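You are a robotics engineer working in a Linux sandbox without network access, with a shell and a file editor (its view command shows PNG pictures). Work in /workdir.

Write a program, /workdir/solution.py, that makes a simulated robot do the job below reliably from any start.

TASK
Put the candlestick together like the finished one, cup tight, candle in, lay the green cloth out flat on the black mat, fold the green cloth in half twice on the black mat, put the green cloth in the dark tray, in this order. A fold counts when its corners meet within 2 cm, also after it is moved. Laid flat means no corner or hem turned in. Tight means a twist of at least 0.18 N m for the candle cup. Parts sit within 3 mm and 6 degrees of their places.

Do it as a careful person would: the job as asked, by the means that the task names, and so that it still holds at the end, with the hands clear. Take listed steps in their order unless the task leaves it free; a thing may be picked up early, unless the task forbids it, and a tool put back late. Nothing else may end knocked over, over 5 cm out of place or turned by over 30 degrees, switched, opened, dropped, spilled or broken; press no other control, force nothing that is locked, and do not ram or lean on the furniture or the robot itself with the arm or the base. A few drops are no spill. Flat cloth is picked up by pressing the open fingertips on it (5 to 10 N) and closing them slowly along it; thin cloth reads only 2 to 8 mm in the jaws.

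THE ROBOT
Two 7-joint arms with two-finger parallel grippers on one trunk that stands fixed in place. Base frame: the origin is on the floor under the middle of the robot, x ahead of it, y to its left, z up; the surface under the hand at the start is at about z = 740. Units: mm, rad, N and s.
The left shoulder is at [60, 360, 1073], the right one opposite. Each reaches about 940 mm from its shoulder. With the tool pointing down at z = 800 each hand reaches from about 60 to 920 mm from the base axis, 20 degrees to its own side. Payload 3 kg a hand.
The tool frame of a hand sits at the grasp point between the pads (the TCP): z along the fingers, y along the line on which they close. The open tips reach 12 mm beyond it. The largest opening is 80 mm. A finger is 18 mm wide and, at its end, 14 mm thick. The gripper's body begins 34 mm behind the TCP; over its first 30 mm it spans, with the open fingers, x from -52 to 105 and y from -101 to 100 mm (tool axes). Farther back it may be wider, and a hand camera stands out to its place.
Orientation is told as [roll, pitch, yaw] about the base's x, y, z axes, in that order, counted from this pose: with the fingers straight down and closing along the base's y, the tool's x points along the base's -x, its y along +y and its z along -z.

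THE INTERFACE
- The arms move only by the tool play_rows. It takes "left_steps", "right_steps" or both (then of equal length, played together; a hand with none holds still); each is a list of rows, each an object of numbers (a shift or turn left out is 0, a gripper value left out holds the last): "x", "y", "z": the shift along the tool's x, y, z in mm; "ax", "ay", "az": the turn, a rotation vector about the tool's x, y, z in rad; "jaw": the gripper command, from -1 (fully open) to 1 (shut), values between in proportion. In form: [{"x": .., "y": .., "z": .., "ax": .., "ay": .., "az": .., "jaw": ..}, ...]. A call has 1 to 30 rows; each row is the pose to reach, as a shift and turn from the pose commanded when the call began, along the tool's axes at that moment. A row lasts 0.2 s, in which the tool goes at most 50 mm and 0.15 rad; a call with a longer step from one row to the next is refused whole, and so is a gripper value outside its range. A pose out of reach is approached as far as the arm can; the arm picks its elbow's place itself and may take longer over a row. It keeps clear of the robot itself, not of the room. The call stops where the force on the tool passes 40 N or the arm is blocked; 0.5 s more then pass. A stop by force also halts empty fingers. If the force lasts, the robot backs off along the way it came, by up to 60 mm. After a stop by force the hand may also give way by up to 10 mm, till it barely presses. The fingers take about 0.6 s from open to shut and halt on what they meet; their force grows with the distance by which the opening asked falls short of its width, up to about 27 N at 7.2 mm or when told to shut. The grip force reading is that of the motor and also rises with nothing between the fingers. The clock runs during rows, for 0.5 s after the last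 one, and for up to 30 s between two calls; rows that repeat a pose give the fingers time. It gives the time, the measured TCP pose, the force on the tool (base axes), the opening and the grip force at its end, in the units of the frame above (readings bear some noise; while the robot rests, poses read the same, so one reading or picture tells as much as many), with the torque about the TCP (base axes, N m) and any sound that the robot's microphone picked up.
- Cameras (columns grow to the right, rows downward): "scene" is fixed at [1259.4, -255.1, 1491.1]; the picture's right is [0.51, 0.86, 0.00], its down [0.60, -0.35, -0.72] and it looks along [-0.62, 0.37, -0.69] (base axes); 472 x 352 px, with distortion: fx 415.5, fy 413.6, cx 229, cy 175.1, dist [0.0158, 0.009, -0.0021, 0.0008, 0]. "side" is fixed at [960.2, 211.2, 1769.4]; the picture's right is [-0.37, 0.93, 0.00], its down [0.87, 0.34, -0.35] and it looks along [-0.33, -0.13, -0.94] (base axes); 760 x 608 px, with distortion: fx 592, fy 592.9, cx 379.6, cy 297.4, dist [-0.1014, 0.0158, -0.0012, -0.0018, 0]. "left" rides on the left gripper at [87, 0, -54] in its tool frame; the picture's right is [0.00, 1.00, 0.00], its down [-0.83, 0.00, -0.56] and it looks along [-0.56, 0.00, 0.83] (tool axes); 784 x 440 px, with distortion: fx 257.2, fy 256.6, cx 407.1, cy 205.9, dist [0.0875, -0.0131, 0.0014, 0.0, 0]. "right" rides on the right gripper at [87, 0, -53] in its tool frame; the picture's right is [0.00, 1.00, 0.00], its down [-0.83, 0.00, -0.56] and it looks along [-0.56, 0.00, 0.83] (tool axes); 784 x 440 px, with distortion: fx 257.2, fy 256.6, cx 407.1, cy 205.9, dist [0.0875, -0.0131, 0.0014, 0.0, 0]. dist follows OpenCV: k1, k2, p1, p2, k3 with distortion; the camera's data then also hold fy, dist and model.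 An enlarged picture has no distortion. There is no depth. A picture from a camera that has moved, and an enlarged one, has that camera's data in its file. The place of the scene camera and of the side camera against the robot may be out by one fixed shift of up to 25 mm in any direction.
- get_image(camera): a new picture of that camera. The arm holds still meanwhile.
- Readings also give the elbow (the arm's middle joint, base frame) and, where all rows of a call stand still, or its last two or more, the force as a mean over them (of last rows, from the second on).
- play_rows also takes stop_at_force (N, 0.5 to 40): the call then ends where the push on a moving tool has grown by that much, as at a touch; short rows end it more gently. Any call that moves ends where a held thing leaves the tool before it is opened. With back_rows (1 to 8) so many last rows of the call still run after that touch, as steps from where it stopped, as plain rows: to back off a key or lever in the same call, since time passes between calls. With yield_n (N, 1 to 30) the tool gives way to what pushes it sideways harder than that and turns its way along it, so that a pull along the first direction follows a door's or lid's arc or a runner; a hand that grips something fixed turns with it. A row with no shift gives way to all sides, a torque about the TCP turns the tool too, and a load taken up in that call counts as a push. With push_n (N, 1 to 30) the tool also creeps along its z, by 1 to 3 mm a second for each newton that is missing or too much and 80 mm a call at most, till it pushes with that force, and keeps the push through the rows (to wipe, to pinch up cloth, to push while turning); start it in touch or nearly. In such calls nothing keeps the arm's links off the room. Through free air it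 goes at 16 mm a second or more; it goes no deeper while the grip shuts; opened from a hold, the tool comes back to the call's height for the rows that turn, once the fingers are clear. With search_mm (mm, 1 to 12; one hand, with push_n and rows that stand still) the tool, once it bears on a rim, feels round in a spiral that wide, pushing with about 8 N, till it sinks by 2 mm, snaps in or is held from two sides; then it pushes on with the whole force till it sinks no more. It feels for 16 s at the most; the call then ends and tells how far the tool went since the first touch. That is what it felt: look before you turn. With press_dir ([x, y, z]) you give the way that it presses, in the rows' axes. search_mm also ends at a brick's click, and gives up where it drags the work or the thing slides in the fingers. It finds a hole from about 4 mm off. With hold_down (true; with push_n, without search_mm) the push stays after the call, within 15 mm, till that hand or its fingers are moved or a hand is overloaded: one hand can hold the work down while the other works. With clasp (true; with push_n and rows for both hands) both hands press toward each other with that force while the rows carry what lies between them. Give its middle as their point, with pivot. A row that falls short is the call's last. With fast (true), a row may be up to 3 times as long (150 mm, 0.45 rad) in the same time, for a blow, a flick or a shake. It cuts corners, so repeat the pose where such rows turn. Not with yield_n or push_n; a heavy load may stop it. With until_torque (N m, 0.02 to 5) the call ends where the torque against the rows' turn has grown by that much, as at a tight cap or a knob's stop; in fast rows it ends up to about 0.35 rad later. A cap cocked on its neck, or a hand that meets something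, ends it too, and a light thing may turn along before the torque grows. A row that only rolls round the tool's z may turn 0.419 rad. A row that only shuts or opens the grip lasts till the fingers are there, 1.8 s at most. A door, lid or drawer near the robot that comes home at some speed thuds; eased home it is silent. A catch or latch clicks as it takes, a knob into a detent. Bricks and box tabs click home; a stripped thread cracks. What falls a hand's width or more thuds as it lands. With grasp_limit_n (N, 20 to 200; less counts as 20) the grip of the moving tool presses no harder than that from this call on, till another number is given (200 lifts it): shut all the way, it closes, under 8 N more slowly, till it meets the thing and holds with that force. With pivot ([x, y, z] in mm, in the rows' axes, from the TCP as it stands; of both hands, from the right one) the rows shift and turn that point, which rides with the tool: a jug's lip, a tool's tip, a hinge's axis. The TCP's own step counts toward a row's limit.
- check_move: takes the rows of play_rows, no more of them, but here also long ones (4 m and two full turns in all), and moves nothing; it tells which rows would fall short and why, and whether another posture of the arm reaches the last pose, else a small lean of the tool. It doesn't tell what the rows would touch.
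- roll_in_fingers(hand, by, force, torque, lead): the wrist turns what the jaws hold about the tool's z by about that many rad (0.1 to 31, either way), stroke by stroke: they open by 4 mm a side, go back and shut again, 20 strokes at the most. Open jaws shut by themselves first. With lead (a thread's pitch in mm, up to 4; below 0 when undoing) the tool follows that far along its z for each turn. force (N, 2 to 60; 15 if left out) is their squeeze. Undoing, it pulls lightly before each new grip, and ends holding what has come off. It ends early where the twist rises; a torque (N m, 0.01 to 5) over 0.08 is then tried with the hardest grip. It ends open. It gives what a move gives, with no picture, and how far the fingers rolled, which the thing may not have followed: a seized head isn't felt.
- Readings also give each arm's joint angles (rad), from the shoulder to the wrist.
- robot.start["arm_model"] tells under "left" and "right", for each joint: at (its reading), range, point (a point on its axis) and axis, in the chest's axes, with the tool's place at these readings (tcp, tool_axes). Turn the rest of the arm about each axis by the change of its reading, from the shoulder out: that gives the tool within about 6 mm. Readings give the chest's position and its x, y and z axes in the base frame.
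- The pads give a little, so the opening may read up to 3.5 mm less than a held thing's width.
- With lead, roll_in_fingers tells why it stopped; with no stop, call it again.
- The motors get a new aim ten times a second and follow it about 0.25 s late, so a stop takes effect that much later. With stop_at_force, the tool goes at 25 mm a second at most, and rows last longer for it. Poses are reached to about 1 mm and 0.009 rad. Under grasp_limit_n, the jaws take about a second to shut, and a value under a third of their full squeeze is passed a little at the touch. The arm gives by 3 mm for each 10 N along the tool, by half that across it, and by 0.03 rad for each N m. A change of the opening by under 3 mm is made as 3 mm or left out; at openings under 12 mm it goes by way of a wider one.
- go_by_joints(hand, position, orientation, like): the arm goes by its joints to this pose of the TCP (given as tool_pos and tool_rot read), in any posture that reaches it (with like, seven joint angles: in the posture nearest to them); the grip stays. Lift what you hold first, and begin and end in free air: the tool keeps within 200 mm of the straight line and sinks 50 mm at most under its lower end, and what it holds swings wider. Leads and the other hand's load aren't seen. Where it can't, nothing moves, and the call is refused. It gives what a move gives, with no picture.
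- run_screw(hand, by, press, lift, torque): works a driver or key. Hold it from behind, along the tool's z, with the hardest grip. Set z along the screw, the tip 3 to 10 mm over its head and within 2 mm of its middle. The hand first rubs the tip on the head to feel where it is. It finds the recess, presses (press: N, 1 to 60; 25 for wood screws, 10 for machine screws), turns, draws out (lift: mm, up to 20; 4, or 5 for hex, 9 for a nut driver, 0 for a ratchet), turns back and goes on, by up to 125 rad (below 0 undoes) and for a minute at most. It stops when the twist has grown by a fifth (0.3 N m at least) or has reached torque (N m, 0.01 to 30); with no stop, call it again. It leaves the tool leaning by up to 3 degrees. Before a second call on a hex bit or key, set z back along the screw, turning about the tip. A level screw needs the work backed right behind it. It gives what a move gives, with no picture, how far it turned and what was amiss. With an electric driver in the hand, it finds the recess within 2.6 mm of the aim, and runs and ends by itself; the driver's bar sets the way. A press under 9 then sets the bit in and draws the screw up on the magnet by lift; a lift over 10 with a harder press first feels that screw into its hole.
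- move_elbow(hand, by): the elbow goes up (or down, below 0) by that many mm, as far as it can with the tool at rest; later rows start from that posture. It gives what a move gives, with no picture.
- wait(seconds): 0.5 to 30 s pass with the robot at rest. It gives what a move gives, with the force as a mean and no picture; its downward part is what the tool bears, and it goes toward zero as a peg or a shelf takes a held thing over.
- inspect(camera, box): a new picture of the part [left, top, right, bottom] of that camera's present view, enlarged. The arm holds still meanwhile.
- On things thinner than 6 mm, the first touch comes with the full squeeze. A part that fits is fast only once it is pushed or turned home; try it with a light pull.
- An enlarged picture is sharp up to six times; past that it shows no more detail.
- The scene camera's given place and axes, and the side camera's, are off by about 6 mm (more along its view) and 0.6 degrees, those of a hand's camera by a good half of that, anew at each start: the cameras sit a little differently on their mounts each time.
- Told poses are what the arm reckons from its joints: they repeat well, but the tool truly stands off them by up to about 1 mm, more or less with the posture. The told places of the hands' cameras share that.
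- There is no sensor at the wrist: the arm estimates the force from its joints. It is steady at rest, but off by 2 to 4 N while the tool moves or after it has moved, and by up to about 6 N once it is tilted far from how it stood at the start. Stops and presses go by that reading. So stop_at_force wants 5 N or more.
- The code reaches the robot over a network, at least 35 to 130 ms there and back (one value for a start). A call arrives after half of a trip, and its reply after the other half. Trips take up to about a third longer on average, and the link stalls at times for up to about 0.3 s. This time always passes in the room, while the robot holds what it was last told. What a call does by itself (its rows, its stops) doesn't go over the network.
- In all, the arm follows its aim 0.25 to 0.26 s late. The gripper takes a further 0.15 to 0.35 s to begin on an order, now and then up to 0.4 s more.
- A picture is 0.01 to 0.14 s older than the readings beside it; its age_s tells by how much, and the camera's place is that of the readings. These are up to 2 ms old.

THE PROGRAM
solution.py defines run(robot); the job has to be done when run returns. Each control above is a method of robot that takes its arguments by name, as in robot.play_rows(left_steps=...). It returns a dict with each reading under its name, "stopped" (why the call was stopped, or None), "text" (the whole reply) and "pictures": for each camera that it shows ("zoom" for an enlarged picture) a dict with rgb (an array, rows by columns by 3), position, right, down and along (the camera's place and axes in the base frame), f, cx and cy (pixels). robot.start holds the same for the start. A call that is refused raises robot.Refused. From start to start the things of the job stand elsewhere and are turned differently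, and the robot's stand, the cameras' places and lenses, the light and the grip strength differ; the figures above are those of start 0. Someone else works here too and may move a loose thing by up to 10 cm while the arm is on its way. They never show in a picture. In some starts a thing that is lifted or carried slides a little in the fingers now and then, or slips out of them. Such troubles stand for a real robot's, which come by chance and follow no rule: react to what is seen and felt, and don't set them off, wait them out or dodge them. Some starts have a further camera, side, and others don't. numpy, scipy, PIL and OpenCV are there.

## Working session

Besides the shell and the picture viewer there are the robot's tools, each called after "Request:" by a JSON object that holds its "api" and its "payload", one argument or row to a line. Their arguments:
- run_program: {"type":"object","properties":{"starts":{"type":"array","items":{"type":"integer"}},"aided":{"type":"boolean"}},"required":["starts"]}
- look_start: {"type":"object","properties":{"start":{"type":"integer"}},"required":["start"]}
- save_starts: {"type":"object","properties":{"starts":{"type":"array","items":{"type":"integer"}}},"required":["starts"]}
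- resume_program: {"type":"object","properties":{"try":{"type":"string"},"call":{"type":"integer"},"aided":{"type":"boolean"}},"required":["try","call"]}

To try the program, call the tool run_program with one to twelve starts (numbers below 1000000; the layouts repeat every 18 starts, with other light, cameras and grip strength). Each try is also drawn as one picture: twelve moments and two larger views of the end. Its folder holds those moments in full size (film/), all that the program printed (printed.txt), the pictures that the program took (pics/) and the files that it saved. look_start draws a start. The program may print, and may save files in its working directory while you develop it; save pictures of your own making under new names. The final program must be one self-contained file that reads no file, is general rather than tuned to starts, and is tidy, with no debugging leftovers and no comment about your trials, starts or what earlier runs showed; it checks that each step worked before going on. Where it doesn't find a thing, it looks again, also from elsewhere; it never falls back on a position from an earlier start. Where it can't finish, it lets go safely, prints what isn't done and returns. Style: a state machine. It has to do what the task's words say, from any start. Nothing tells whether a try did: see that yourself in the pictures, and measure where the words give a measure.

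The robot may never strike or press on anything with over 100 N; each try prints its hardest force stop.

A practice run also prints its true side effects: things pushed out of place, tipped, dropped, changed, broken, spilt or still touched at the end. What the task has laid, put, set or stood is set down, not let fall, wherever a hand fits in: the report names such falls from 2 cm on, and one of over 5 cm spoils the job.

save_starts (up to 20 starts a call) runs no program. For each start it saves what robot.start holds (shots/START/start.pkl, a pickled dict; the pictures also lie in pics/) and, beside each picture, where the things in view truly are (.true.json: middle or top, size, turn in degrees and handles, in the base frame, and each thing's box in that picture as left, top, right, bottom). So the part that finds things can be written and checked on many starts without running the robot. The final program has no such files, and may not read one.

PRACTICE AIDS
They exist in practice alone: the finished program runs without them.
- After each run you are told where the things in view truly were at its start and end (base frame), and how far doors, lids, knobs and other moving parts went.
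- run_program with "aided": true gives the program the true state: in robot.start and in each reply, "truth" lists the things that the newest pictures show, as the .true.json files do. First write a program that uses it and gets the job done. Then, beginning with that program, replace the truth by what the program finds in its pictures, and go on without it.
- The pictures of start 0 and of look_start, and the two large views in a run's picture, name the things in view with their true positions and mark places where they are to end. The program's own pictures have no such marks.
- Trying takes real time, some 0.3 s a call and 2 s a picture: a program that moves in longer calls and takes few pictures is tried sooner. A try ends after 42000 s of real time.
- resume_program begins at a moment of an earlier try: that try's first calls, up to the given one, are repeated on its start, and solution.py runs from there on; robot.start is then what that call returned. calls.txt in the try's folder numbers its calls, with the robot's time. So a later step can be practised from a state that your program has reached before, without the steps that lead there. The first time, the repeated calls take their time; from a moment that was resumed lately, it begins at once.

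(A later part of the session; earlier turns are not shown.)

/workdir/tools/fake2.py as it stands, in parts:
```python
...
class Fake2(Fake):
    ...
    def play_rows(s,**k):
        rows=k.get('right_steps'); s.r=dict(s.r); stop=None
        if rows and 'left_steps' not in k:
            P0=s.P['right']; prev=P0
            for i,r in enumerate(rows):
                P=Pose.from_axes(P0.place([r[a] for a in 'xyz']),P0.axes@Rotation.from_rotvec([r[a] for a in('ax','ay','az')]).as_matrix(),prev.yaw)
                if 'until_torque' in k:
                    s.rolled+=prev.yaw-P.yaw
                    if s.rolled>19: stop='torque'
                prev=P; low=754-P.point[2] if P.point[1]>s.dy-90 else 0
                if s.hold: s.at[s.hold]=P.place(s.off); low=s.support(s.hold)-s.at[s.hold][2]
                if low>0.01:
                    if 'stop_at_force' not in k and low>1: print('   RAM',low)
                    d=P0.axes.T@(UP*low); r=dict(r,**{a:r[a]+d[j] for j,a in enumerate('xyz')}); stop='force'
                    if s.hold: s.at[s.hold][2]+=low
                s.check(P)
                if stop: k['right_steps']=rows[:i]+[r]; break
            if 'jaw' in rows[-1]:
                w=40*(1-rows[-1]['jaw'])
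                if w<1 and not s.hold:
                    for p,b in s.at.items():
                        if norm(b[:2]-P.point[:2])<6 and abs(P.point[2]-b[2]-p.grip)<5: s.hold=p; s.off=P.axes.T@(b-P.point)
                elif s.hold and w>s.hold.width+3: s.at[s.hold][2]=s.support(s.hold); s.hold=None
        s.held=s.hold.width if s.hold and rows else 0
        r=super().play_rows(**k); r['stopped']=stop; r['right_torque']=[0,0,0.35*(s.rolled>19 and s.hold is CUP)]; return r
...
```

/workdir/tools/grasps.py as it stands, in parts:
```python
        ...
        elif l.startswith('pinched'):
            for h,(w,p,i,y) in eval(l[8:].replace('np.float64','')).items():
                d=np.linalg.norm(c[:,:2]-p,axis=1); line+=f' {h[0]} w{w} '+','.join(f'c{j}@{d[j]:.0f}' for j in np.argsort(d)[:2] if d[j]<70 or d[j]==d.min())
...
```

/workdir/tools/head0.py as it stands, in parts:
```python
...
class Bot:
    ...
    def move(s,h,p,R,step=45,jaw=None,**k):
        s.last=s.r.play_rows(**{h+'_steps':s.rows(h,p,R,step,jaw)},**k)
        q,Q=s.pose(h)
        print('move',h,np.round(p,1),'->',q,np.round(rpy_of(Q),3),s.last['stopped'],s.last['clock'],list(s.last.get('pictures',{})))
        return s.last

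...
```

```bash
cd /workdir/runs; cat 014_start*/log.txt | grep -o ">> .*" | sed 's/[-0-9.]\+/N/g' | sort | uniq -c | sort -rn | cut -c1-260 | head -20; grep -n -B11 "^CAL tight 12" 014_start3/log.txt | cut -c1-230 | sed "s/'push_n'/p/; s/play_rows//"; grep -A8 Traceback 014_start3/log.txt | cut -c1-150
```

```text
    162 >> stops so far: N, the hardest at N N
     52 >> stopped in row N (right hand): the force on the tool changed by as much as was asked; the commanded pose now lies on the row's line, as far along as the tool got
     50 >> stopped in row N (right hand): the torque grew by the amount asked; the commanded pose is now the measured one
     45 >> every row is in reach
     32 >> right hand out of reach, approached as far as the arm can: row N (row N: joint N, N at its end (N is at the shoulder); short by N mm and N rad)
      7 >> right hand out of reach, approached as far as the arm can: row N (row N: joint N at its end (N is at the shoulder); short by N mm and N rad)
      5 >> the right forearm leant on something, up to N N / stops so far: N, the hardest at N N
      5 >> stops so far: N, the hardest at N N / stopped in row N (right hand): the torque grew by the amount asked; the commanded pose is now the measured one
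      5 >> heard: thud
      3 >> the right wrist leant on something, up to N N
      2 >> stops so far: N, the hardest at N N / stopped in row N (right hand): the force on the tool passed its limit at N N (the readings are from after the stop); the commanded pose is now the measured one
      2 >> stopped in row N (right hand): the held thing left the tool; the commanded pose is now the measured one
      1 >> right hand would fall short: row N (row N: joint N at its end (N is at the shoulder); short by N mm and N rad; no clear posture reaches the last pose from here; it does with the tool turned by [N, N, N] rad about the base axes)
      1 >> heard: thud / stopped in row N (right hand): the held thing left the tool; the commanded pose is now the measured one
375-SIGHT 282 foot 5 z892 yaw3.47 fit 0.58 at 633.35 -294.54 moved 8.89 -4.44 lean 0.00 0.00 truth [632.0, -295.0, 811.0] 0 161.0
376-  #283  {} t=392.5 rt=1419 |r n1 [629.1, -293.4, 889.3] [-0.002, -0.015, -2.833] F[-5.7, -1.7, 7.1] T[-0.12, -0.19, -0.1] w49.3 g0.0
377-  #284  {} t=394.2 rt=1433 |r n1 [630.5, -294.5, 888.9] [-0.003, -0.01, -2.827] F[-0.3, -2.6, 5.5] T[-0.19, -0.17, 0.09] w28.2 g39.0
378-  #285  {p: 12.0} t=395.6 rt=1444 |r n4 [630.6, -294.5, 888.9] [-0.003, -0.01, -2.827] F[-2.4, -2.8, 12.3] T[-0.16, -0.07, 0.08] w28.2 g39.1
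379-  #286  {p: 12.0} t=396.4 rt=1454 |r n1 [631.1, -293.5, 889.1] [-0.004, -0.01, -2.968] F[-0.1, 1.2, 10.7] T[0.14, 0.11, 0.24] w28.2 g39.0
380-  #287  {p: 12.0} t=397.2 rt=1465 |r n1 [631.2, -292.7, 889.1] [-0.003, -0.009, -3.117] F[-1.6, 1.4, 11.2] T[0.02, -0.39, 0.29] w28.2 g39.1
381-  #288  {p: 12.0} t=398.0 rt=1476 |r n1 [631.2, -292.6, 889.1] [-0.002, -0.009, 3.014] F[-1.4, 1.4, 11.4] T[0.0, -0.12, 0.23] w28.2 g38.9
382-  #289  {p: 12.0} t=398.8 rt=1488 |r n1 [631.3, -292.5, 889.0] [-0.002, -0.009, 2.866] F[0.1, 0.4, 11.6] T[0.14, -0.11, 0.27] w28.2 g39.0
383-  #290  {p: 12.0} t=399.6 rt=1498 |r n1 [631.3, -292.4, 889.0] [-0.002, -0.008, 2.721] F[-1.2, 2.5, 11.7] T[0.02, -0.04, 0.35] w28.2 g39.1
384-  #291  {p: 12.0} t=400.4 rt=1510 |r n1 [631.3, -292.7, 889.0] [-0.002, -0.009, 2.562] F[2.3, 4.1, 10.5] T[0.08, 0.06, 0.0] w28.2 g38.8
385-  #292 get_image {'camera': 'right'} t=400.4 rt=1512
386:CAL tight 12.0 T [0.24, 0.29, 0.23, 0.27, 0.35, 0.0] mean 0.23 F [ 2.3  4.1 10.5] grip 38.8 yaw [164.0, 56.0] [160.0, 5.0] hand -52 z 889.0
Traceback (most recent call last):
  File "solution.py", line 2172, in f
    try: topple(w,part,t)
         ~~~~~~^^^^^^^^^^
  File "solution.py", line 2147, in topple
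    b=w.bench; a=w.arms; w.take(part); w.set_down(wish=np.array([690.,b.mat.centre[1]-290]))
                         ~~~~~~^^^^^^
  File "solution.py", line 1536, in take
    grasp = self.pick(part)
```

```bash
cd /workdir/runs; for k in 1 5 12; do echo "== $k"; grep -v "^  #" 014_start$k/log.txt | sed -n '/^CAL free/,/^CAL tight 20/p' | grep -v "^>" | sed 's/np.float64//g' | cut -c1-150; done
```

```text
== 1
CAL free 20.0 T [-0.02, -0.1, -0.12, -0.05, 0.01, -0.05] mean -0.055 F [-6.4 -1.8 19.4] grip 41.7 yaw [-103.0, -163.0] [-103.0, 146.0] hand -52 z 897.
< turn_cup t=393.1   (False, 9.38, (896.5)) 
SIGHT 258 foot 5 z892 yaw3.29 fit 0.58 at 605.63 -390.17 moved 1.04 0.59 lean 0.00 0.00 truth [605.0, -390.0, 810.0] 0 -103.0
< turn_cup t=406.7   (False, 14.53, (894.7)) 
SIGHT 265 foot 5 z895 yaw3.29 fit 0.59 at 607.11 -390.02 moved 1.48 0.15 lean 0.00 0.00 truth [606.0, -390.0, 810.0] 0 -104.0
< turn_cup t=420.9   (False, 19.67, (890.4)) 
SIGHT 272 foot 5 z890 yaw3.30 fit 0.59 at 607.33 -390.02 moved 0.22 0.00 lean 0.00 0.00 truth [606.0, -390.0, 810.0] 0 -104.0
< turn_cup t=434.2   (False, 24.82, (890.1)) 
SIGHT 279 foot 5 z890 yaw3.30 fit 0.03 at 610.52 -379.72 moved 3.19 10.30 lean 0.00 0.00 truth [580.0, -357.0, 811.0] 0 26.0
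SETBACK the foot is not where it was
< find t=459.6    candle[ 770.2 -260.7] foot[ 577.8 -357.7]
SIGHT 297 foot 5 z955 yaw3.35 fit 0.58 at 578.74 -356.50 moved 0.91 1.17 lean 0.00 0.00 truth [578.0, -357.0, 810.0] 0 26.0
< turn_cup t=469.8   (True, 24.95, (900.6)) 
< turn_cup t=473.1   (False, 25.86, (900.3)) 
< turn_cup t=476.5   (False, 26.9, (899.7)) 
< turn_cup t=479.0   (True, 27.22, (899.8)) 
< turn_cup t=481.8   (True, 27.86, (899.4)) 
SIGHT 316 foot 5 z955 yaw3.36 fit 0.65 at 593.00 -355.46 moved 14.26 1.04 lean 0.00 0.00 truth [592.0, -356.0, 810.0] 0 -140.0
SIGHT 318 foot 5 z955 yaw3.36 fit 0.59 at 593.13 -355.33 moved 0.13 0.13 lean 0.00 0.00 truth [592.0, -356.0, 810.0] 0 -140.0
CAL tight 20.0 T [0.1, 0.32, 0.32, 0.21, 0.43, 0.32] mean 0.283 F [-0.3 -0.1 20.3] grip 41.9 yaw [-140.0, 56.0] [176.0, 5.0] hand -51 z 900.0
== 5
CAL free 20.0 T [-0.07, -0.01, 0.01, -0.1, 0.05, -0.03] mean -0.025 F [-7.9 -0.8 18.7] grip 36.2 yaw [-88.0, -68.0] [-88.0, -119.0] hand -51 z 896.3
< turn_cup t=515.3   (False, 9.4, (895.3)) 
SIGHT 364 foot 5 z895 yaw3.29 fit 0.55 at 607.31 -390.00 moved 1.41 0.59 lean 0.00 0.00 truth [607.0, -390.0, 810.0] 0 -88.0
< turn_cup t=525.7   (True, 10.03, (890.1)) 
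SIGHT 371 foot 5 z890 yaw3.30 fit 0.57 at 607.31 -389.93 moved 0.00 0.07 lean 0.00 0.00 truth [607.0, -390.0, 810.0] 0 -88.0
< turn_cup t=537.6   (False, 15.17, (899.8)) 
SIGHT 378 foot 5 z894 yaw3.30 fit 0.57 at 609.09 -388.37 moved 1.78 1.56 lean 0.00 0.00 truth [609.0, -388.0, 810.0] 0 -91.0
< turn_cup t=553.0   (False, 20.31, (895.7)) 
SIGHT 385 foot 5 z890 yaw-1.58 fit 0.74 at 609.17 -387.78 moved 0.07 0.59 lean 0.00 0.00 truth [609.0, -388.0, 810.0] 0 -91.0
< turn_cup t=573.2   (False, 24.64, (900.0)) 
SIGHT 393 foot 5 z900 yaw3.30 fit 0.67 at 611.31 -386.81 moved 2.15 0.96 lean 0.00 0.00 truth [611.0, -387.0, 810.0] 0 -90.0
< turn_cup t=582.5   (True, 24.97, (900.2)) 
< turn_cup t=586.2   (False, 26.41, (899.7)) 
< turn_cup t=592.2   (False, 29.77, (894.5)) 
SIGHT 404 foot 5 z894 yaw3.30 fit 0.04 at 615.98 -380.67 moved 4.67 6.15 lean 0.00 0.00 truth [587.0, -351.0, 810.0] 0 134.0
SETBACK the foot is not where it was
< find t=618.5    candle[ 936.2 -218.2] foot[ 586.2 -351.2]
SIGHT 422 foot 5 z955 yaw3.37 fit 0.60 at 587.33 -351.04 moved 1.17 0.13 lean 0.00 0.00 truth [587.0, -351.0, 810.0] 0 134.0
< turn_cup t=629.2   (True, 29.9, (900.4)) 
< turn_cup t=631.6   (True, 30.07, (900.3)) 
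SIGHT 434 foot 5 z955 yaw3.37 fit 0.58 at 592.13 -349.09 moved 4.80 1.94 lean 0.00 0.00 truth [592.0, -349.0, 810.0] 0 121.0
SIGHT 436 foot 5 z955 yaw3.37 fit 0.58 at 592.13 -348.70 moved 0.00 0.39 lean 0.00 0.00 truth [592.0, -349.0, 810.0] 0 121.0
CAL tight 20.0 T [0.19, 0.43, 0.41, 0.39, 0.37, 0.44] mean 0.372 F [ 2.6 -5.  21.3] grip 31.3 yaw [121.0, 40.0] [91.0, -1.0] hand -51 z 897.7
== 12
CAL free 20.0 T [-0.22, -0.01, -0.05, 0.0, -0.12, -0.06] mean -0.077 F [-5.2  0.6 18.6] grip 26.6 yaw [-87.0, -77.0] [-87.0, -129.0] hand -52 z 896.3
< turn_cup t=247.0   (False, 9.39, (895.0)) 
SIGHT 187 foot 5 z895 yaw3.30 fit 0.52 at 607.41 -389.30 moved 1.33 0.22 lean 0.00 0.00 truth [606.0, -389.0, 810.0] 0 -87.0
< turn_cup t=260.8   (False, 14.53, (889.6)) 
SIGHT 194 foot 5 z890 yaw3.30 fit 0.52 at 607.85 -389.16 moved 0.44 0.15 lean 0.00 0.00 truth [607.0, -389.0, 810.0] 0 -87.0
< turn_cup t=274.0   (False, 19.67, (889.4)) 
SIGHT 201 foot 5 z889 yaw3.30 fit 0.52 at 608.15 -389.23 moved 0.30 -0.07 lean 0.00 0.00 truth [607.0, -389.0, 811.0] 0 -87.0
< turn_cup t=288.3   (False, 24.81, (889.6)) 
SIGHT 208 foot 5 z889 yaw3.30 fit 0.61 at 610.37 -387.53 moved 2.22 1.70 lean 0.00 0.00 truth [610.0, -388.0, 810.0] 0 -91.0
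< turn_cup t=298.2   (True, 25.05, (895.8)) 
< turn_cup t=300.9   (True, 25.65, (895.2)) 
SIGHT 222 foot 5 z955 yaw3.30 fit 0.55 at 614.26 -386.62 moved 3.89 0.91 lean 0.00 0.00 truth [614.0, -387.0, 810.0] 0 -135.0
CAL tight 20.0 T [0.19, 0.25, 0.38, 0.23, 0.41, 0.32] mean 0.297 F [ 0.9 -1.1 18.9] grip 25.8 yaw [-135.0, 140.0] [-166.0, 103.0] hand -51 z 896.0
```

```bash
cd /workdir/runs; S() { sed "s/'push_n'/p/; s/play_rows//; s/ rt=[0-9]*//; s/'until_torque'/ut/; s/stops so far: [0-9]*, the hardest at 40 N//; s/; the commanded pose is now the measured one//" | cut -c1-250; }; grep -n -B9 "^SIGHT 279" 014_start1/log.txt | S; echo; grep -n -B12 "^SIGHT 404" 014_start5/log.txt | S; echo; grep -H "leant\|passed its limit" 014_start*/log.txt | S
```

```text
361-  #273  {} t=426.9 |r n1 [606.4, -390.7, 891.2] [-0.002, 0.0, -2.988] F[0.0, -1.3, 1.2] T[0.05, 0.0, -0.1] w48.7 g0.1
362-  #274  {} t=428.6 |r n1 [606.2, -390.3, 891.1] [-0.002, 0.0, -2.988] F[-0.6, -0.1, 1.3] T[0.05, -0.03, -0.16] w29.4 g42.2
363-> turn_cup 
364-  #275  {p: 20.0} t=430.0 |r n4 [606.4, -390.4, 891.1] [-0.002, 0.0, -2.988] F[-6.1, -0.8, 19.7] T[0.13, 0.22, -0.03] w29.4 g42.2
365-  #276  {p: 20.0, ut: 0.3} t=434.2 |r n18 [608.3, -390.3, 890.1] [0.005, 0.002, -1.848] F[-2.9, -0.6, 18.3] T[-0.13, 0.0, 0.14] w29.4 g42.1
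366-< turn_cup t=434.2   (False, 24.82, np.float64(890.1)) 
367-  #277  {} t=436.2 |r n1 [608.3, -390.4, 890.2] [0.005, 0.002, -1.848] F[-0.8, 0.6, 1.2] T[-0.06, -0.21, -0.25] w49.3 g0.0
368-  #278  {} t=439.7 |r n14 [609.1, -387.7, 888.7] [-0.014, 0.005, -2.995] F[1.8, 5.4, 17.4] T[0.44, -0.02, -0.34] w50.1 g3.9
369-  #279 inspect {'camera': 'right', 'box': [128, 79, 697, 398]} t=439.7
370:SIGHT 279 foot 5 z890 yaw3.30 fit 0.03 at 610.52 -379.72 moved 3.19 10.30 lean 0.00 0.00 truth [580.0, -357.0, 811.0] 0 26.0

517-< turn_cup t=582.5   (True, 24.97, np.float64(900.2)) 
518-> turn_cup 
519-  #398  {p: 20.0} t=583.8 |r n4 [614.0, -387.7, 900.1] [0.002, 0.007, 2.967] F[-5.8, -4.7, 18.6] T[0.51, 0.29, 0.12] w31.0 g36.0 >> 
520-  #399  {p: 20.0, ut: 0.3} t=586.2 |r n17 [616.8, -387.6, 899.7] [-0.011, 0.012, 1.527] F[-1.6, -2.3, 3.9] T[0.09, 0.07, 0.17] w30.6 g36.1 >>  / stopped in row 6 (right hand): the torque grew by the amount asked
521-< turn_cup t=586.2   (False, 26.41, np.float64(899.7)) 
522-> turn_cup 
523-  #400  {p: 20.0} t=587.6 |r n4 [616.9, -387.6, 899.7] [-0.011, 0.012, 1.525] F[-6.5, -2.7, 20.0] T[0.21, 0.22, 0.16] w30.6 g35.9 >> 
524-  #401  {p: 20.0, ut: 0.3} t=592.2 |r n12 [619.0, -388.7, 894.5] [0.021, -0.01, -1.841] F[0.3, -4.4, 18.8] T[0.29, 0.36, 0.23] w28.8 g35.9 >> 
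525-< turn_cup t=592.2   (False, 29.77, np.float64(894.5)) 
526-  #402  {} t=593.8 |r n1 [619.0, -388.8, 894.4] [0.019, -0.01, -1.841] F[0.2, -2.8, -0.4] T[0.39, 0.18, -0.05] w48.6 g0.0 >> 
527-  #403  {} t=597.1 |r n14 [618.6, -386.5, 889.4] [0.004, 0.005, -2.986] F[2.0, -0.2, 10.1] T[0.75, 0.39, -0.05] w49.3 g1.6 >> 
528-  #404 inspect {'camera': 'right', 'box': [115, 92, 718, 430]} t=597.1
529:SIGHT 404 foot 5 z894 yaw3.30 fit 0.04 at 615.98 -380.67 moved 4.67 6.15 lean 0.00 0.00 truth [587.0, -351.0, 810.0] 0 134.0

014_start1/log.txt:  #343  {} t=516.9 |r n3 [597.5, -353.3, 888.9] [-0.002, -0.002, 2.611] F[0.0, 2.0, 2.9] T[-0.27, 0.09, -0.02] w49.3 g0.0 >>  / stopped in row 2 (right hand): the force on the tool passed its limit at 40 N (the readings are from af
014_start5/log.txt:  #384  {} t=555.6 |r n14 [609.0, -389.0, 889.5] [0.002, 0.0, -1.585] F[0.7, -2.8, 1.4] T[0.17, 0.31, 0.1] w49.0 g0.0 >>  / stopped in row 3 (right hand): the force on the tool passed its limit at 40 N (the readings are from after 
014_start5/log.txt:  #498  {} t=702.5 |r n7 [747.8, -250.1, 834.7] [0.003, 0.6, -2.983] F[0.2, -3.1, -1.8] T[0.34, 0.24, 0.25] w20.5 g35.9 >> the right forearm leant on something, up to 7 N / 
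014_start5/log.txt:  #499  {'stop_at_force': 9.0} t=703.7 |r n3 [747.7, -250.2, 825.3] [0.0, 0.602, -2.983] F[0.3, -3.8, -2.3] T[0.37, 0.22, 0.45] w20.5 g36.4 >> the right forearm leant on something, up to 18 N / 
014_start5/log.txt:  #500  {'stop_at_force': 6.0} t=705.1 |r n4 [747.5, -250.0, 819.3] [0.0, 0.6, -2.983] F[0.5, -4.4, 2.2] T[0.31, 0.18, 0.4] w20.5 g35.7 >> the right forearm leant on something, up to 11 N / 
014_start5/log.txt:  #501  {} t=706.1 |r n1 [747.6, -250.2, 817.3] [0.0, 0.6, -2.983] F[0.7, -4.6, -1.5] T[0.33, 0.23, 0.43] w38.5 g0.1 >> the right forearm leant on something, up to 5 N / 
014_start5/log.txt:  #502  {} t=707.1 |r n2 [747.6, -251.2, 846.7] [0.0, 0.599, -2.983] F[1.1, -5.8, -1.5] T[0.57, 0.26, 0.53] w38.5 g0.0 >> the right forearm leant on something, up to 4 N / 
014_start8/log.txt:  #270  {} t=382.9 |r n12 [679.2, -221.8, 779.6] [0.005, 0.944, -2.784] F[0.3, 1.1, -3.4] T[0.21, -0.36, -0.34] w29.2 g43.2 >> the right wrist leant on something, up to 7 N
014_start8/log.txt:  #271  {'stop_at_force': 9.0} t=384.1 |r n3 [679.3, -222.2, 768.5] [0.009, 0.941, -2.78] F[-1.1, 1.4, -2.5] T[0.07, -0.22, -0.34] w29.2 g43.6 >> the right wrist leant on something, up to 6 N
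014_start8/log.txt:  #272  {'stop_at_force': 6.0} t=385.5 |r n4 [680.1, -222.2, 765.2] [0.009, 0.944, -2.78] F[-0.7, 2.1, 0.9] T[0.13, -0.24, -0.32] w29.2 g43.0 >> the right wrist leant on something, up to 6 N
```

```bash
cd /workdir/runs; grep -H "out of reach" 014_start*/log.txt | sed "s/play_rows//; s/ rt=[0-9]*//; s/F\[.*>> right hand out of reach, approached as far as the arm can//; s/stops so far: [0-9]*, the hardest at 40 N//; s/(1 is at the shoulder)//; s/014_start//; s/.log.txt//; s/at its end//" | cut -c1-190
```

```text
0:  #256  {} t=384.6 |r n7 [719.0, -187.6, 952.1] [-0.985, 0.932, 2.351] : row 2 (row 2: joint 2, 5  ; short by 2.0 mm and 0.07 rad)
0:  #257  {} t=385.4 |r n7 [719.4, -186.9, 949.6] [-0.967, 0.949, 2.372] : row 1 (row 1: joint 2, 5  ; short by 17.0 mm and 0.07 rad)
0:  #264  {} t=396.6 |r n3 [720.7, -188.0, 1061.6] [1.173, -0.479, -1.079] : row 3 (row 3: joint 2, 7  ; short by 2.0 mm and 0.14 rad)
0:  #265  {} t=397.4 |r n2 [721.8, -186.1, 1062.0] [1.152, -0.448, -1.078] : row 1 (row 1: joint 2, 7  ; short by 4.0 mm and 0.052 rad)
0:  #266  {} t=398.4 |r n3 [724.8, -177.8, 1061.9] [1.066, -0.369, -1.066] : row 2 (row 2: joint 2, 7  ; short by 5.0 mm and 0.052 rad)
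0:  #267  {} t=399.6 |r n3 [727.5, -164.5, 1061.4] [0.946, -0.288, -1.065] : row 3 (row 3: joint 2, 7  ; short by 9.0 mm and 0.07 rad)
0:  #268  {} t=400.6 |r n2 [730.2, -150.6, 1061.1] [0.827, -0.227, -1.071] : row 2 (row 2: joint 2, 7  ; short by 6.0 mm and 0.052 rad)
10:  #321  {} t=428.8 |r n8 [690.4, -200.7, 902.4] [-0.002, 0.897, -2.894] : row 3 (row 3: joint 6  ; short by 7.0 mm and 0.0 rad)
2:  #185  {} t=263.6 |r n11 [689.5, -200.9, 950.3] [-0.702, 0.705, 2.473] : row 5 (row 5: joint 6  ; short by 0.0 mm and 0.087 rad)
2:  #186  {} t=264.4 |r n9 [690.8, -199.4, 947.8] [-0.698, 0.712, 2.482] : row 1 (row 1: joint 6  ; short by 16.0 mm and 0.07 rad)
4:  #141  {} t=201.6 |r n3 [704.9, -269.9, 1061.6] [-0.527, -1.534, 0.363] : row 3 (row 3: joint 5, 7  ; short by 1.0 mm and 0.052 rad)
4:  #142  {} t=202.3 |r n4 [704.7, -268.2, 1063.0] [0.625, -1.525, -0.794] : row 1 (row 1: joint 5, 7  ; short by 2.0 mm and 0.052 rad)
4:  #143  {} t=203.1 |r n6 [704.9, -268.1, 1064.0] [0.979, -1.479, -1.157] : row 1 (row 1: joint 5, 7  ; short by 2.0 mm and 0.07 rad)
4:  #144  {} t=204.1 |r n6 [705.2, -264.9, 1066.6] [1.168, -1.368, -1.356] : row 2 (row 2: joint 5, 7  ; short by 3.0 mm and 0.122 rad)
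4:  #145  {} t=205.4 |r n6 [708.6, -252.7, 1064.4] [1.211, -1.06, -1.424] : row 4 (row 4: joint 5, 7  ; short by 5.0 mm and 0.105 rad)
5:  #82  {} t=121.5 |r n3 [775.1, -174.8, 1062.1] [1.461, -1.33, -1.813] : row 1 (row 1: joint 5, 7  ; short by 1.0 mm and 0.07 rad)
5:  #83  {} t=122.6 |r n4 [774.9, -173.3, 1063.3] [1.354, -1.262, -1.721] : row 2 (row 2: joint 5, 7  ; short by 3.0 mm and 0.105 rad)
5:  #84  {} t=124.0 |r n4 [772.8, -162.1, 1063.1] [1.154, -1.017, -1.557] : row 4 (row 4: joint 5, 7  ; short by 5.0 mm and 0.087 rad)
6:  #171  {} t=253.8 |r n10 [631.8, -180.2, 949.9] [-1.065, 0.717, 2.227] : row 3 (row 3: joint 5  ; short by 1.0 mm and 0.087 rad)
6:  #172  {} t=254.6 |r n8 [632.0, -180.0, 949.8] [-1.072, 0.723, 2.224] : row 1 (row 1: joint 5  ; short by 16.0 mm and 0.105 rad)
6:  #178  {} t=263.4 |r n3 [631.8, -180.1, 1061.1] [1.135, -0.534, -1.025] : row 2 (row 2: joint 2, 7  ; short by 1.0 mm and 0.087 rad)
6:  #179  {} t=264.2 |r n3 [635.5, -180.3, 1062.2] [1.112, -0.503, -1.025] : row 1 (row 1: joint 2, 7  ; short by 4.0 mm and 0.052 rad)
6:  #180  {} t=265.1 |r n4 [638.1, -177.8, 1063.0] [1.086, -0.475, -1.012] : row 1 (row 1: joint 2, 7  ; short by 4.0 mm and 0.035 rad)
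6:  #181  {} t=266.1 |r n4 [644.9, -172.8, 1063.9] [1.028, -0.414, -1.0] : row 2 (row 2: joint 2, 7  ; short by 10.0 mm and 0.087 rad)
6:  #182  {} t=267.2 |r n4 [652.8, -165.8, 1064.0] [0.958, -0.356, -1.0] : row 2 (row 2: joint 2, 7  ; short by 11.0 mm and 0.087 rad)
6:  #183  {} t=268.4 |r n4 [661.0, -158.8, 1064.0] [0.89, -0.302, -1.0] : row 2 (row 2: joint 2, 7  ; short by 12.0 mm and 0.087 rad)
6:  #184  {} t=269.4 |r n4 [669.1, -150.0, 1064.0] [0.804, -0.253, -1.0] : row 2 (row 2: joint 2, 7  ; short by 12.0 mm and 0.105 rad)
6:  #185  {} t=270.4 |r n4 [678.6, -140.9, 1063.8] [0.724, -0.206, -1.002] : row 2 (row 2: joint 2, 7  ; short by 13.0 mm and 0.105 rad)
6:  #186  {} t=271.6 |r n4 [692.4, -126.7, 1063.4] [0.6, -0.147, -1.019] : row 2 (row 2: joint 2, 7  ; short by 7.0 mm and 0.052 rad)
6:  #187  {} t=272.7 |r n4 [704.8, -113.7, 1062.9] [0.487, -0.099, -1.046] : row 2 (row 2: joint 2, 7  ; short by 6.0 mm and 0.052 rad)
8:  #174  {} t=248.3 |r n10 [690.6, -200.6, 951.4] [-1.059, 0.787, 2.197] : row 4 (row 4: joint 5  ; short by 2.0 mm and 0.105 rad)
8:  #175  {} t=249.1 |r n8 [690.7, -200.6, 951.0] [-1.063, 0.794, 2.196] : row 1 (row 1: joint 5  ; short by 16.0 mm and 0.087 rad)
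8:  #181  {} t=257.7 |r n3 [692.0, -201.3, 1061.3] [1.159, -0.522, -1.103] : row 3 (row 3: joint 2, 7  ; short by 2.0 mm and 0.14 rad)
8:  #182  {} t=258.5 |r n2 [693.4, -199.8, 1062.8] [1.124, -0.482, -1.086] : row 1 (row 1: joint 2, 7  ; short by 5.0 mm and 0.052 rad)
8:  #183  {} t=259.6 |r n3 [697.4, -193.4, 1063.0] [1.07, -0.433, -1.086] : row 2 (row 2: joint 2, 7  ; short by 9.0 mm and 0.087 rad)
8:  #184  {} t=260.6 |r n3 [702.1, -180.3, 1063.2] [0.972, -0.358, -1.07] : row 2 (row 2: joint 2, 7  ; short by 6.0 mm and 0.052 rad)
8:  #185  {} t=261.6 |r n3 [708.3, -167.9, 1062.2] [0.869, -0.293, -1.07] : row 2 (row 2: joint 2, 7  ; short by 6.0 mm and 0.035 rad)
8:  #186  {} t=262.8 |r n3 [714.1, -151.4, 1061.7] [0.747, -0.23, -1.068] : row 3 (row 3: joint 2, 7  ; short by 10.0 mm and 0.07 rad)
8:  #187  {} t=264.5 |r n2 [720.6, -136.5, 1061.5] [0.626, -0.176, -1.077] : row 2 (row 2: joint 2, 7  ; short by 6.0 mm and 0.052 rad)
```

```bash
cd /workdir/runs; F() { grep -v "^  #" | sed 's/np.float64//g; s/array//g' | cut -c1-170; }; echo 7; grep -B4 -m1 "candle is not" 014_start7/log.txt | F;  grep "SIGHT.*candle" 014_start7/log.txt | head -3; echo 3; grep -B12 -m1 Traceback 014_start3/log.txt | F;  grep -A22 -m1 Traceback 014_start3/log.txt | tail -14| F; echo 0;  cat 014_start0/log.txt | F | grep -A6 "slipped"; grep -h "SIGHT.* candle" 014_start*/log.txt | awk '{print $5,$8,$10,$11}' | sort -k2 | head -12; tail -3 014_start5/calls.txt | cut -c1-300
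```

```text
7
SIGHT 395 candle 5 z955 yaw3.35 fit 0.00 at 930.33 -174.50 moved 0.00 0.00 lean 0.00 0.00 truth [929.0, -175.0, 790.0] 0 -50.0
SETBACK the candle is not where it was
SIGHT 395 candle 5 z955 yaw3.35 fit 0.00 at 930.33 -174.50 moved 0.00 0.00 lean 0.00 0.00 truth [929.0, -175.0, 790.0] 0 -50.0
SIGHT 415 candle 5 z955 yaw3.35 fit 0.00 at 930.33 -174.50 moved 0.00 0.00 lean 0.00 0.00 truth [929.0, -175.0, 790.0] 0 -50.0
SIGHT 435 candle 5 z955 yaw3.35 fit 0.00 at 930.83 -174.33 moved 0.00 0.00 lean 0.00 0.00 truth [929.0, -175.0, 790.0] 0 -50.0
3
CAL tight 5.0 T [0.15, 0.28, 0.14, 0.17, 0.12, 0.15] mean 0.168 F [-2.2 -1.   3.4] grip 39.0 yaw [168.0, 12.0] [120.0, -35.0] hand -51 z 893.6
> pick candle
SIGHT 311 candle 5 z955 yaw3.49 fit 0.00 at 895.00 -57.17 moved 0.00 0.00 lean 0.00 0.00 truth [894.0, -57.0, 790.0] 0 -68.0
Traceback (most recent call last):
  File "solution.py", line 2124, in g
    log('>',n,getattr(a[0],'name','') if a else ''); r=f(*a,**k)
                                                       ~^^^^^^^^
  File "solution.py", line 1426, in pick
    self.sight_from_above(part, self.look_pose(part, grasp))
    ~~~~~~~~~~~~~~~~~~~~~^^^^^^^^^^^^^^^^^^^^^^^^^^^^^^^^^^^
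  File "solution.py", line 1294, in sight_from_above
    if self.sight(part, 14.0, True) < 5.0:
       ~~~~~~~~~~^^^^^^^^^^^^^^^^^^
  File "solution.py", line 2117, in s2
    try: return sight(part,reach,*a)
                ~~~~~^^^^^^^^^^^^^^^
  File "solution.py", line 1286, in sight
    raise Setback("the " + part.name + " is not where it was")
0
SETBACK the stem slipped out of the fingers
> find 
< find t=119.6    collar[ 876.2 -162.5] drip pan[ 630.3 -229. ] cup[ 700.  -282.8] candle[ 869.2 -249.7] foot[ 604.8 -391.7] stem[ 749.6 -230.3]L1.57,-0.06
> pick stem
SIGHT 96 stem 1 z954 yaw-0.06 fit 0.88 at 749.35 -230.47 moved -0.26 -0.13 lean 1.57 3.12 truth [750.0, -231.0, 751.0] 90 -92.0
SIGHT 100 stem 1 z787 yaw-0.03 fit 0.87 at 748.61 -230.76 moved -0.74 -0.30 lean 1.57 3.12 truth [750.0, -231.0, 751.0] 90 -92.0
< pick t=147.6 (([ 752.4, -230.5,  752.5]), -0.03, ([-0.,  0.]), 32.0, 'room', 17.4, 'right', 0.0, 'w', 15.1)   
--
SETBACK the collar slipped out of the fingers
> find 
< find t=321.4    drip pan[ 630.7 -229.5] cup[ 700.5 -283.7] candle[ 869.5 -249.8] foot[ 605.2 -392.5] collar[ 722.3 -193. ]
> pick collar
SIGHT 218 collar 2 z954 yaw3.55 fit 0.93 at 722.59 -192.74 moved 0.26 0.26 lean 0.00 0.00 truth [723.0, -192.0, 748.0] 0 -78.0
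SIGHT 221 collar 2 z779 yaw3.55 fit 0.95 at 722.44 -193.19 moved -0.15 -0.44 lean 0.00 0.00 truth [723.0, -192.0, 748.0] 0 -78.0
< pick t=333.4 (([ 722.6, -192.7,  754.3]), 3.55, ([0., 0.]), 48.5, 'room', 22.3, 'right', 0.0, 'w', 27.8)   
--
SETBACK the candle slipped out of the fingers
> find 
< find t=642.4    foot[ 613.3 -387.8] candle[ 755.7 -265.7]
> pick candle
SIGHT 463 candle 5 z954 yaw3.10 fit 0.80 at 755.41 -265.28 moved -0.26 0.39 lean 0.00 0.00 truth [756.0, -265.0, 790.0] 0 -54.0
SIGHT 466 candle 5 z864 yaw3.09 fit 0.80 at 754.37 -265.28 moved -1.04 0.00 lean 0.00 0.00 truth [756.0, -265.0, 790.0] 0 -54.0
< pick t=655.5 (([ 755.4, -265.3,  819.3]), 3.09, ([0., 0.]), 41.0, 'room', 30.0, 'right', 0.0, 'w', 21.1)   
z955 0.00 895.00 -57.17
z955 0.00 930.33 -174.17
z955 0.00 930.33 -174.50
z955 0.00 930.33 -174.50
z955 0.00 930.50 -174.33
z955 0.00 930.83 -174.33
z865 0.66 678.80 -199.74
z956 0.72 677.09 -199.44
z956 0.73 694.86 -198.30
z786 0.77 696.19 -198.00
z864 0.77 753.65 -269.66
z865 0.77 768.76 -254.41
534 744.1 s play_rows
535 744.2 s inspect
536 744.3 s get_image
```

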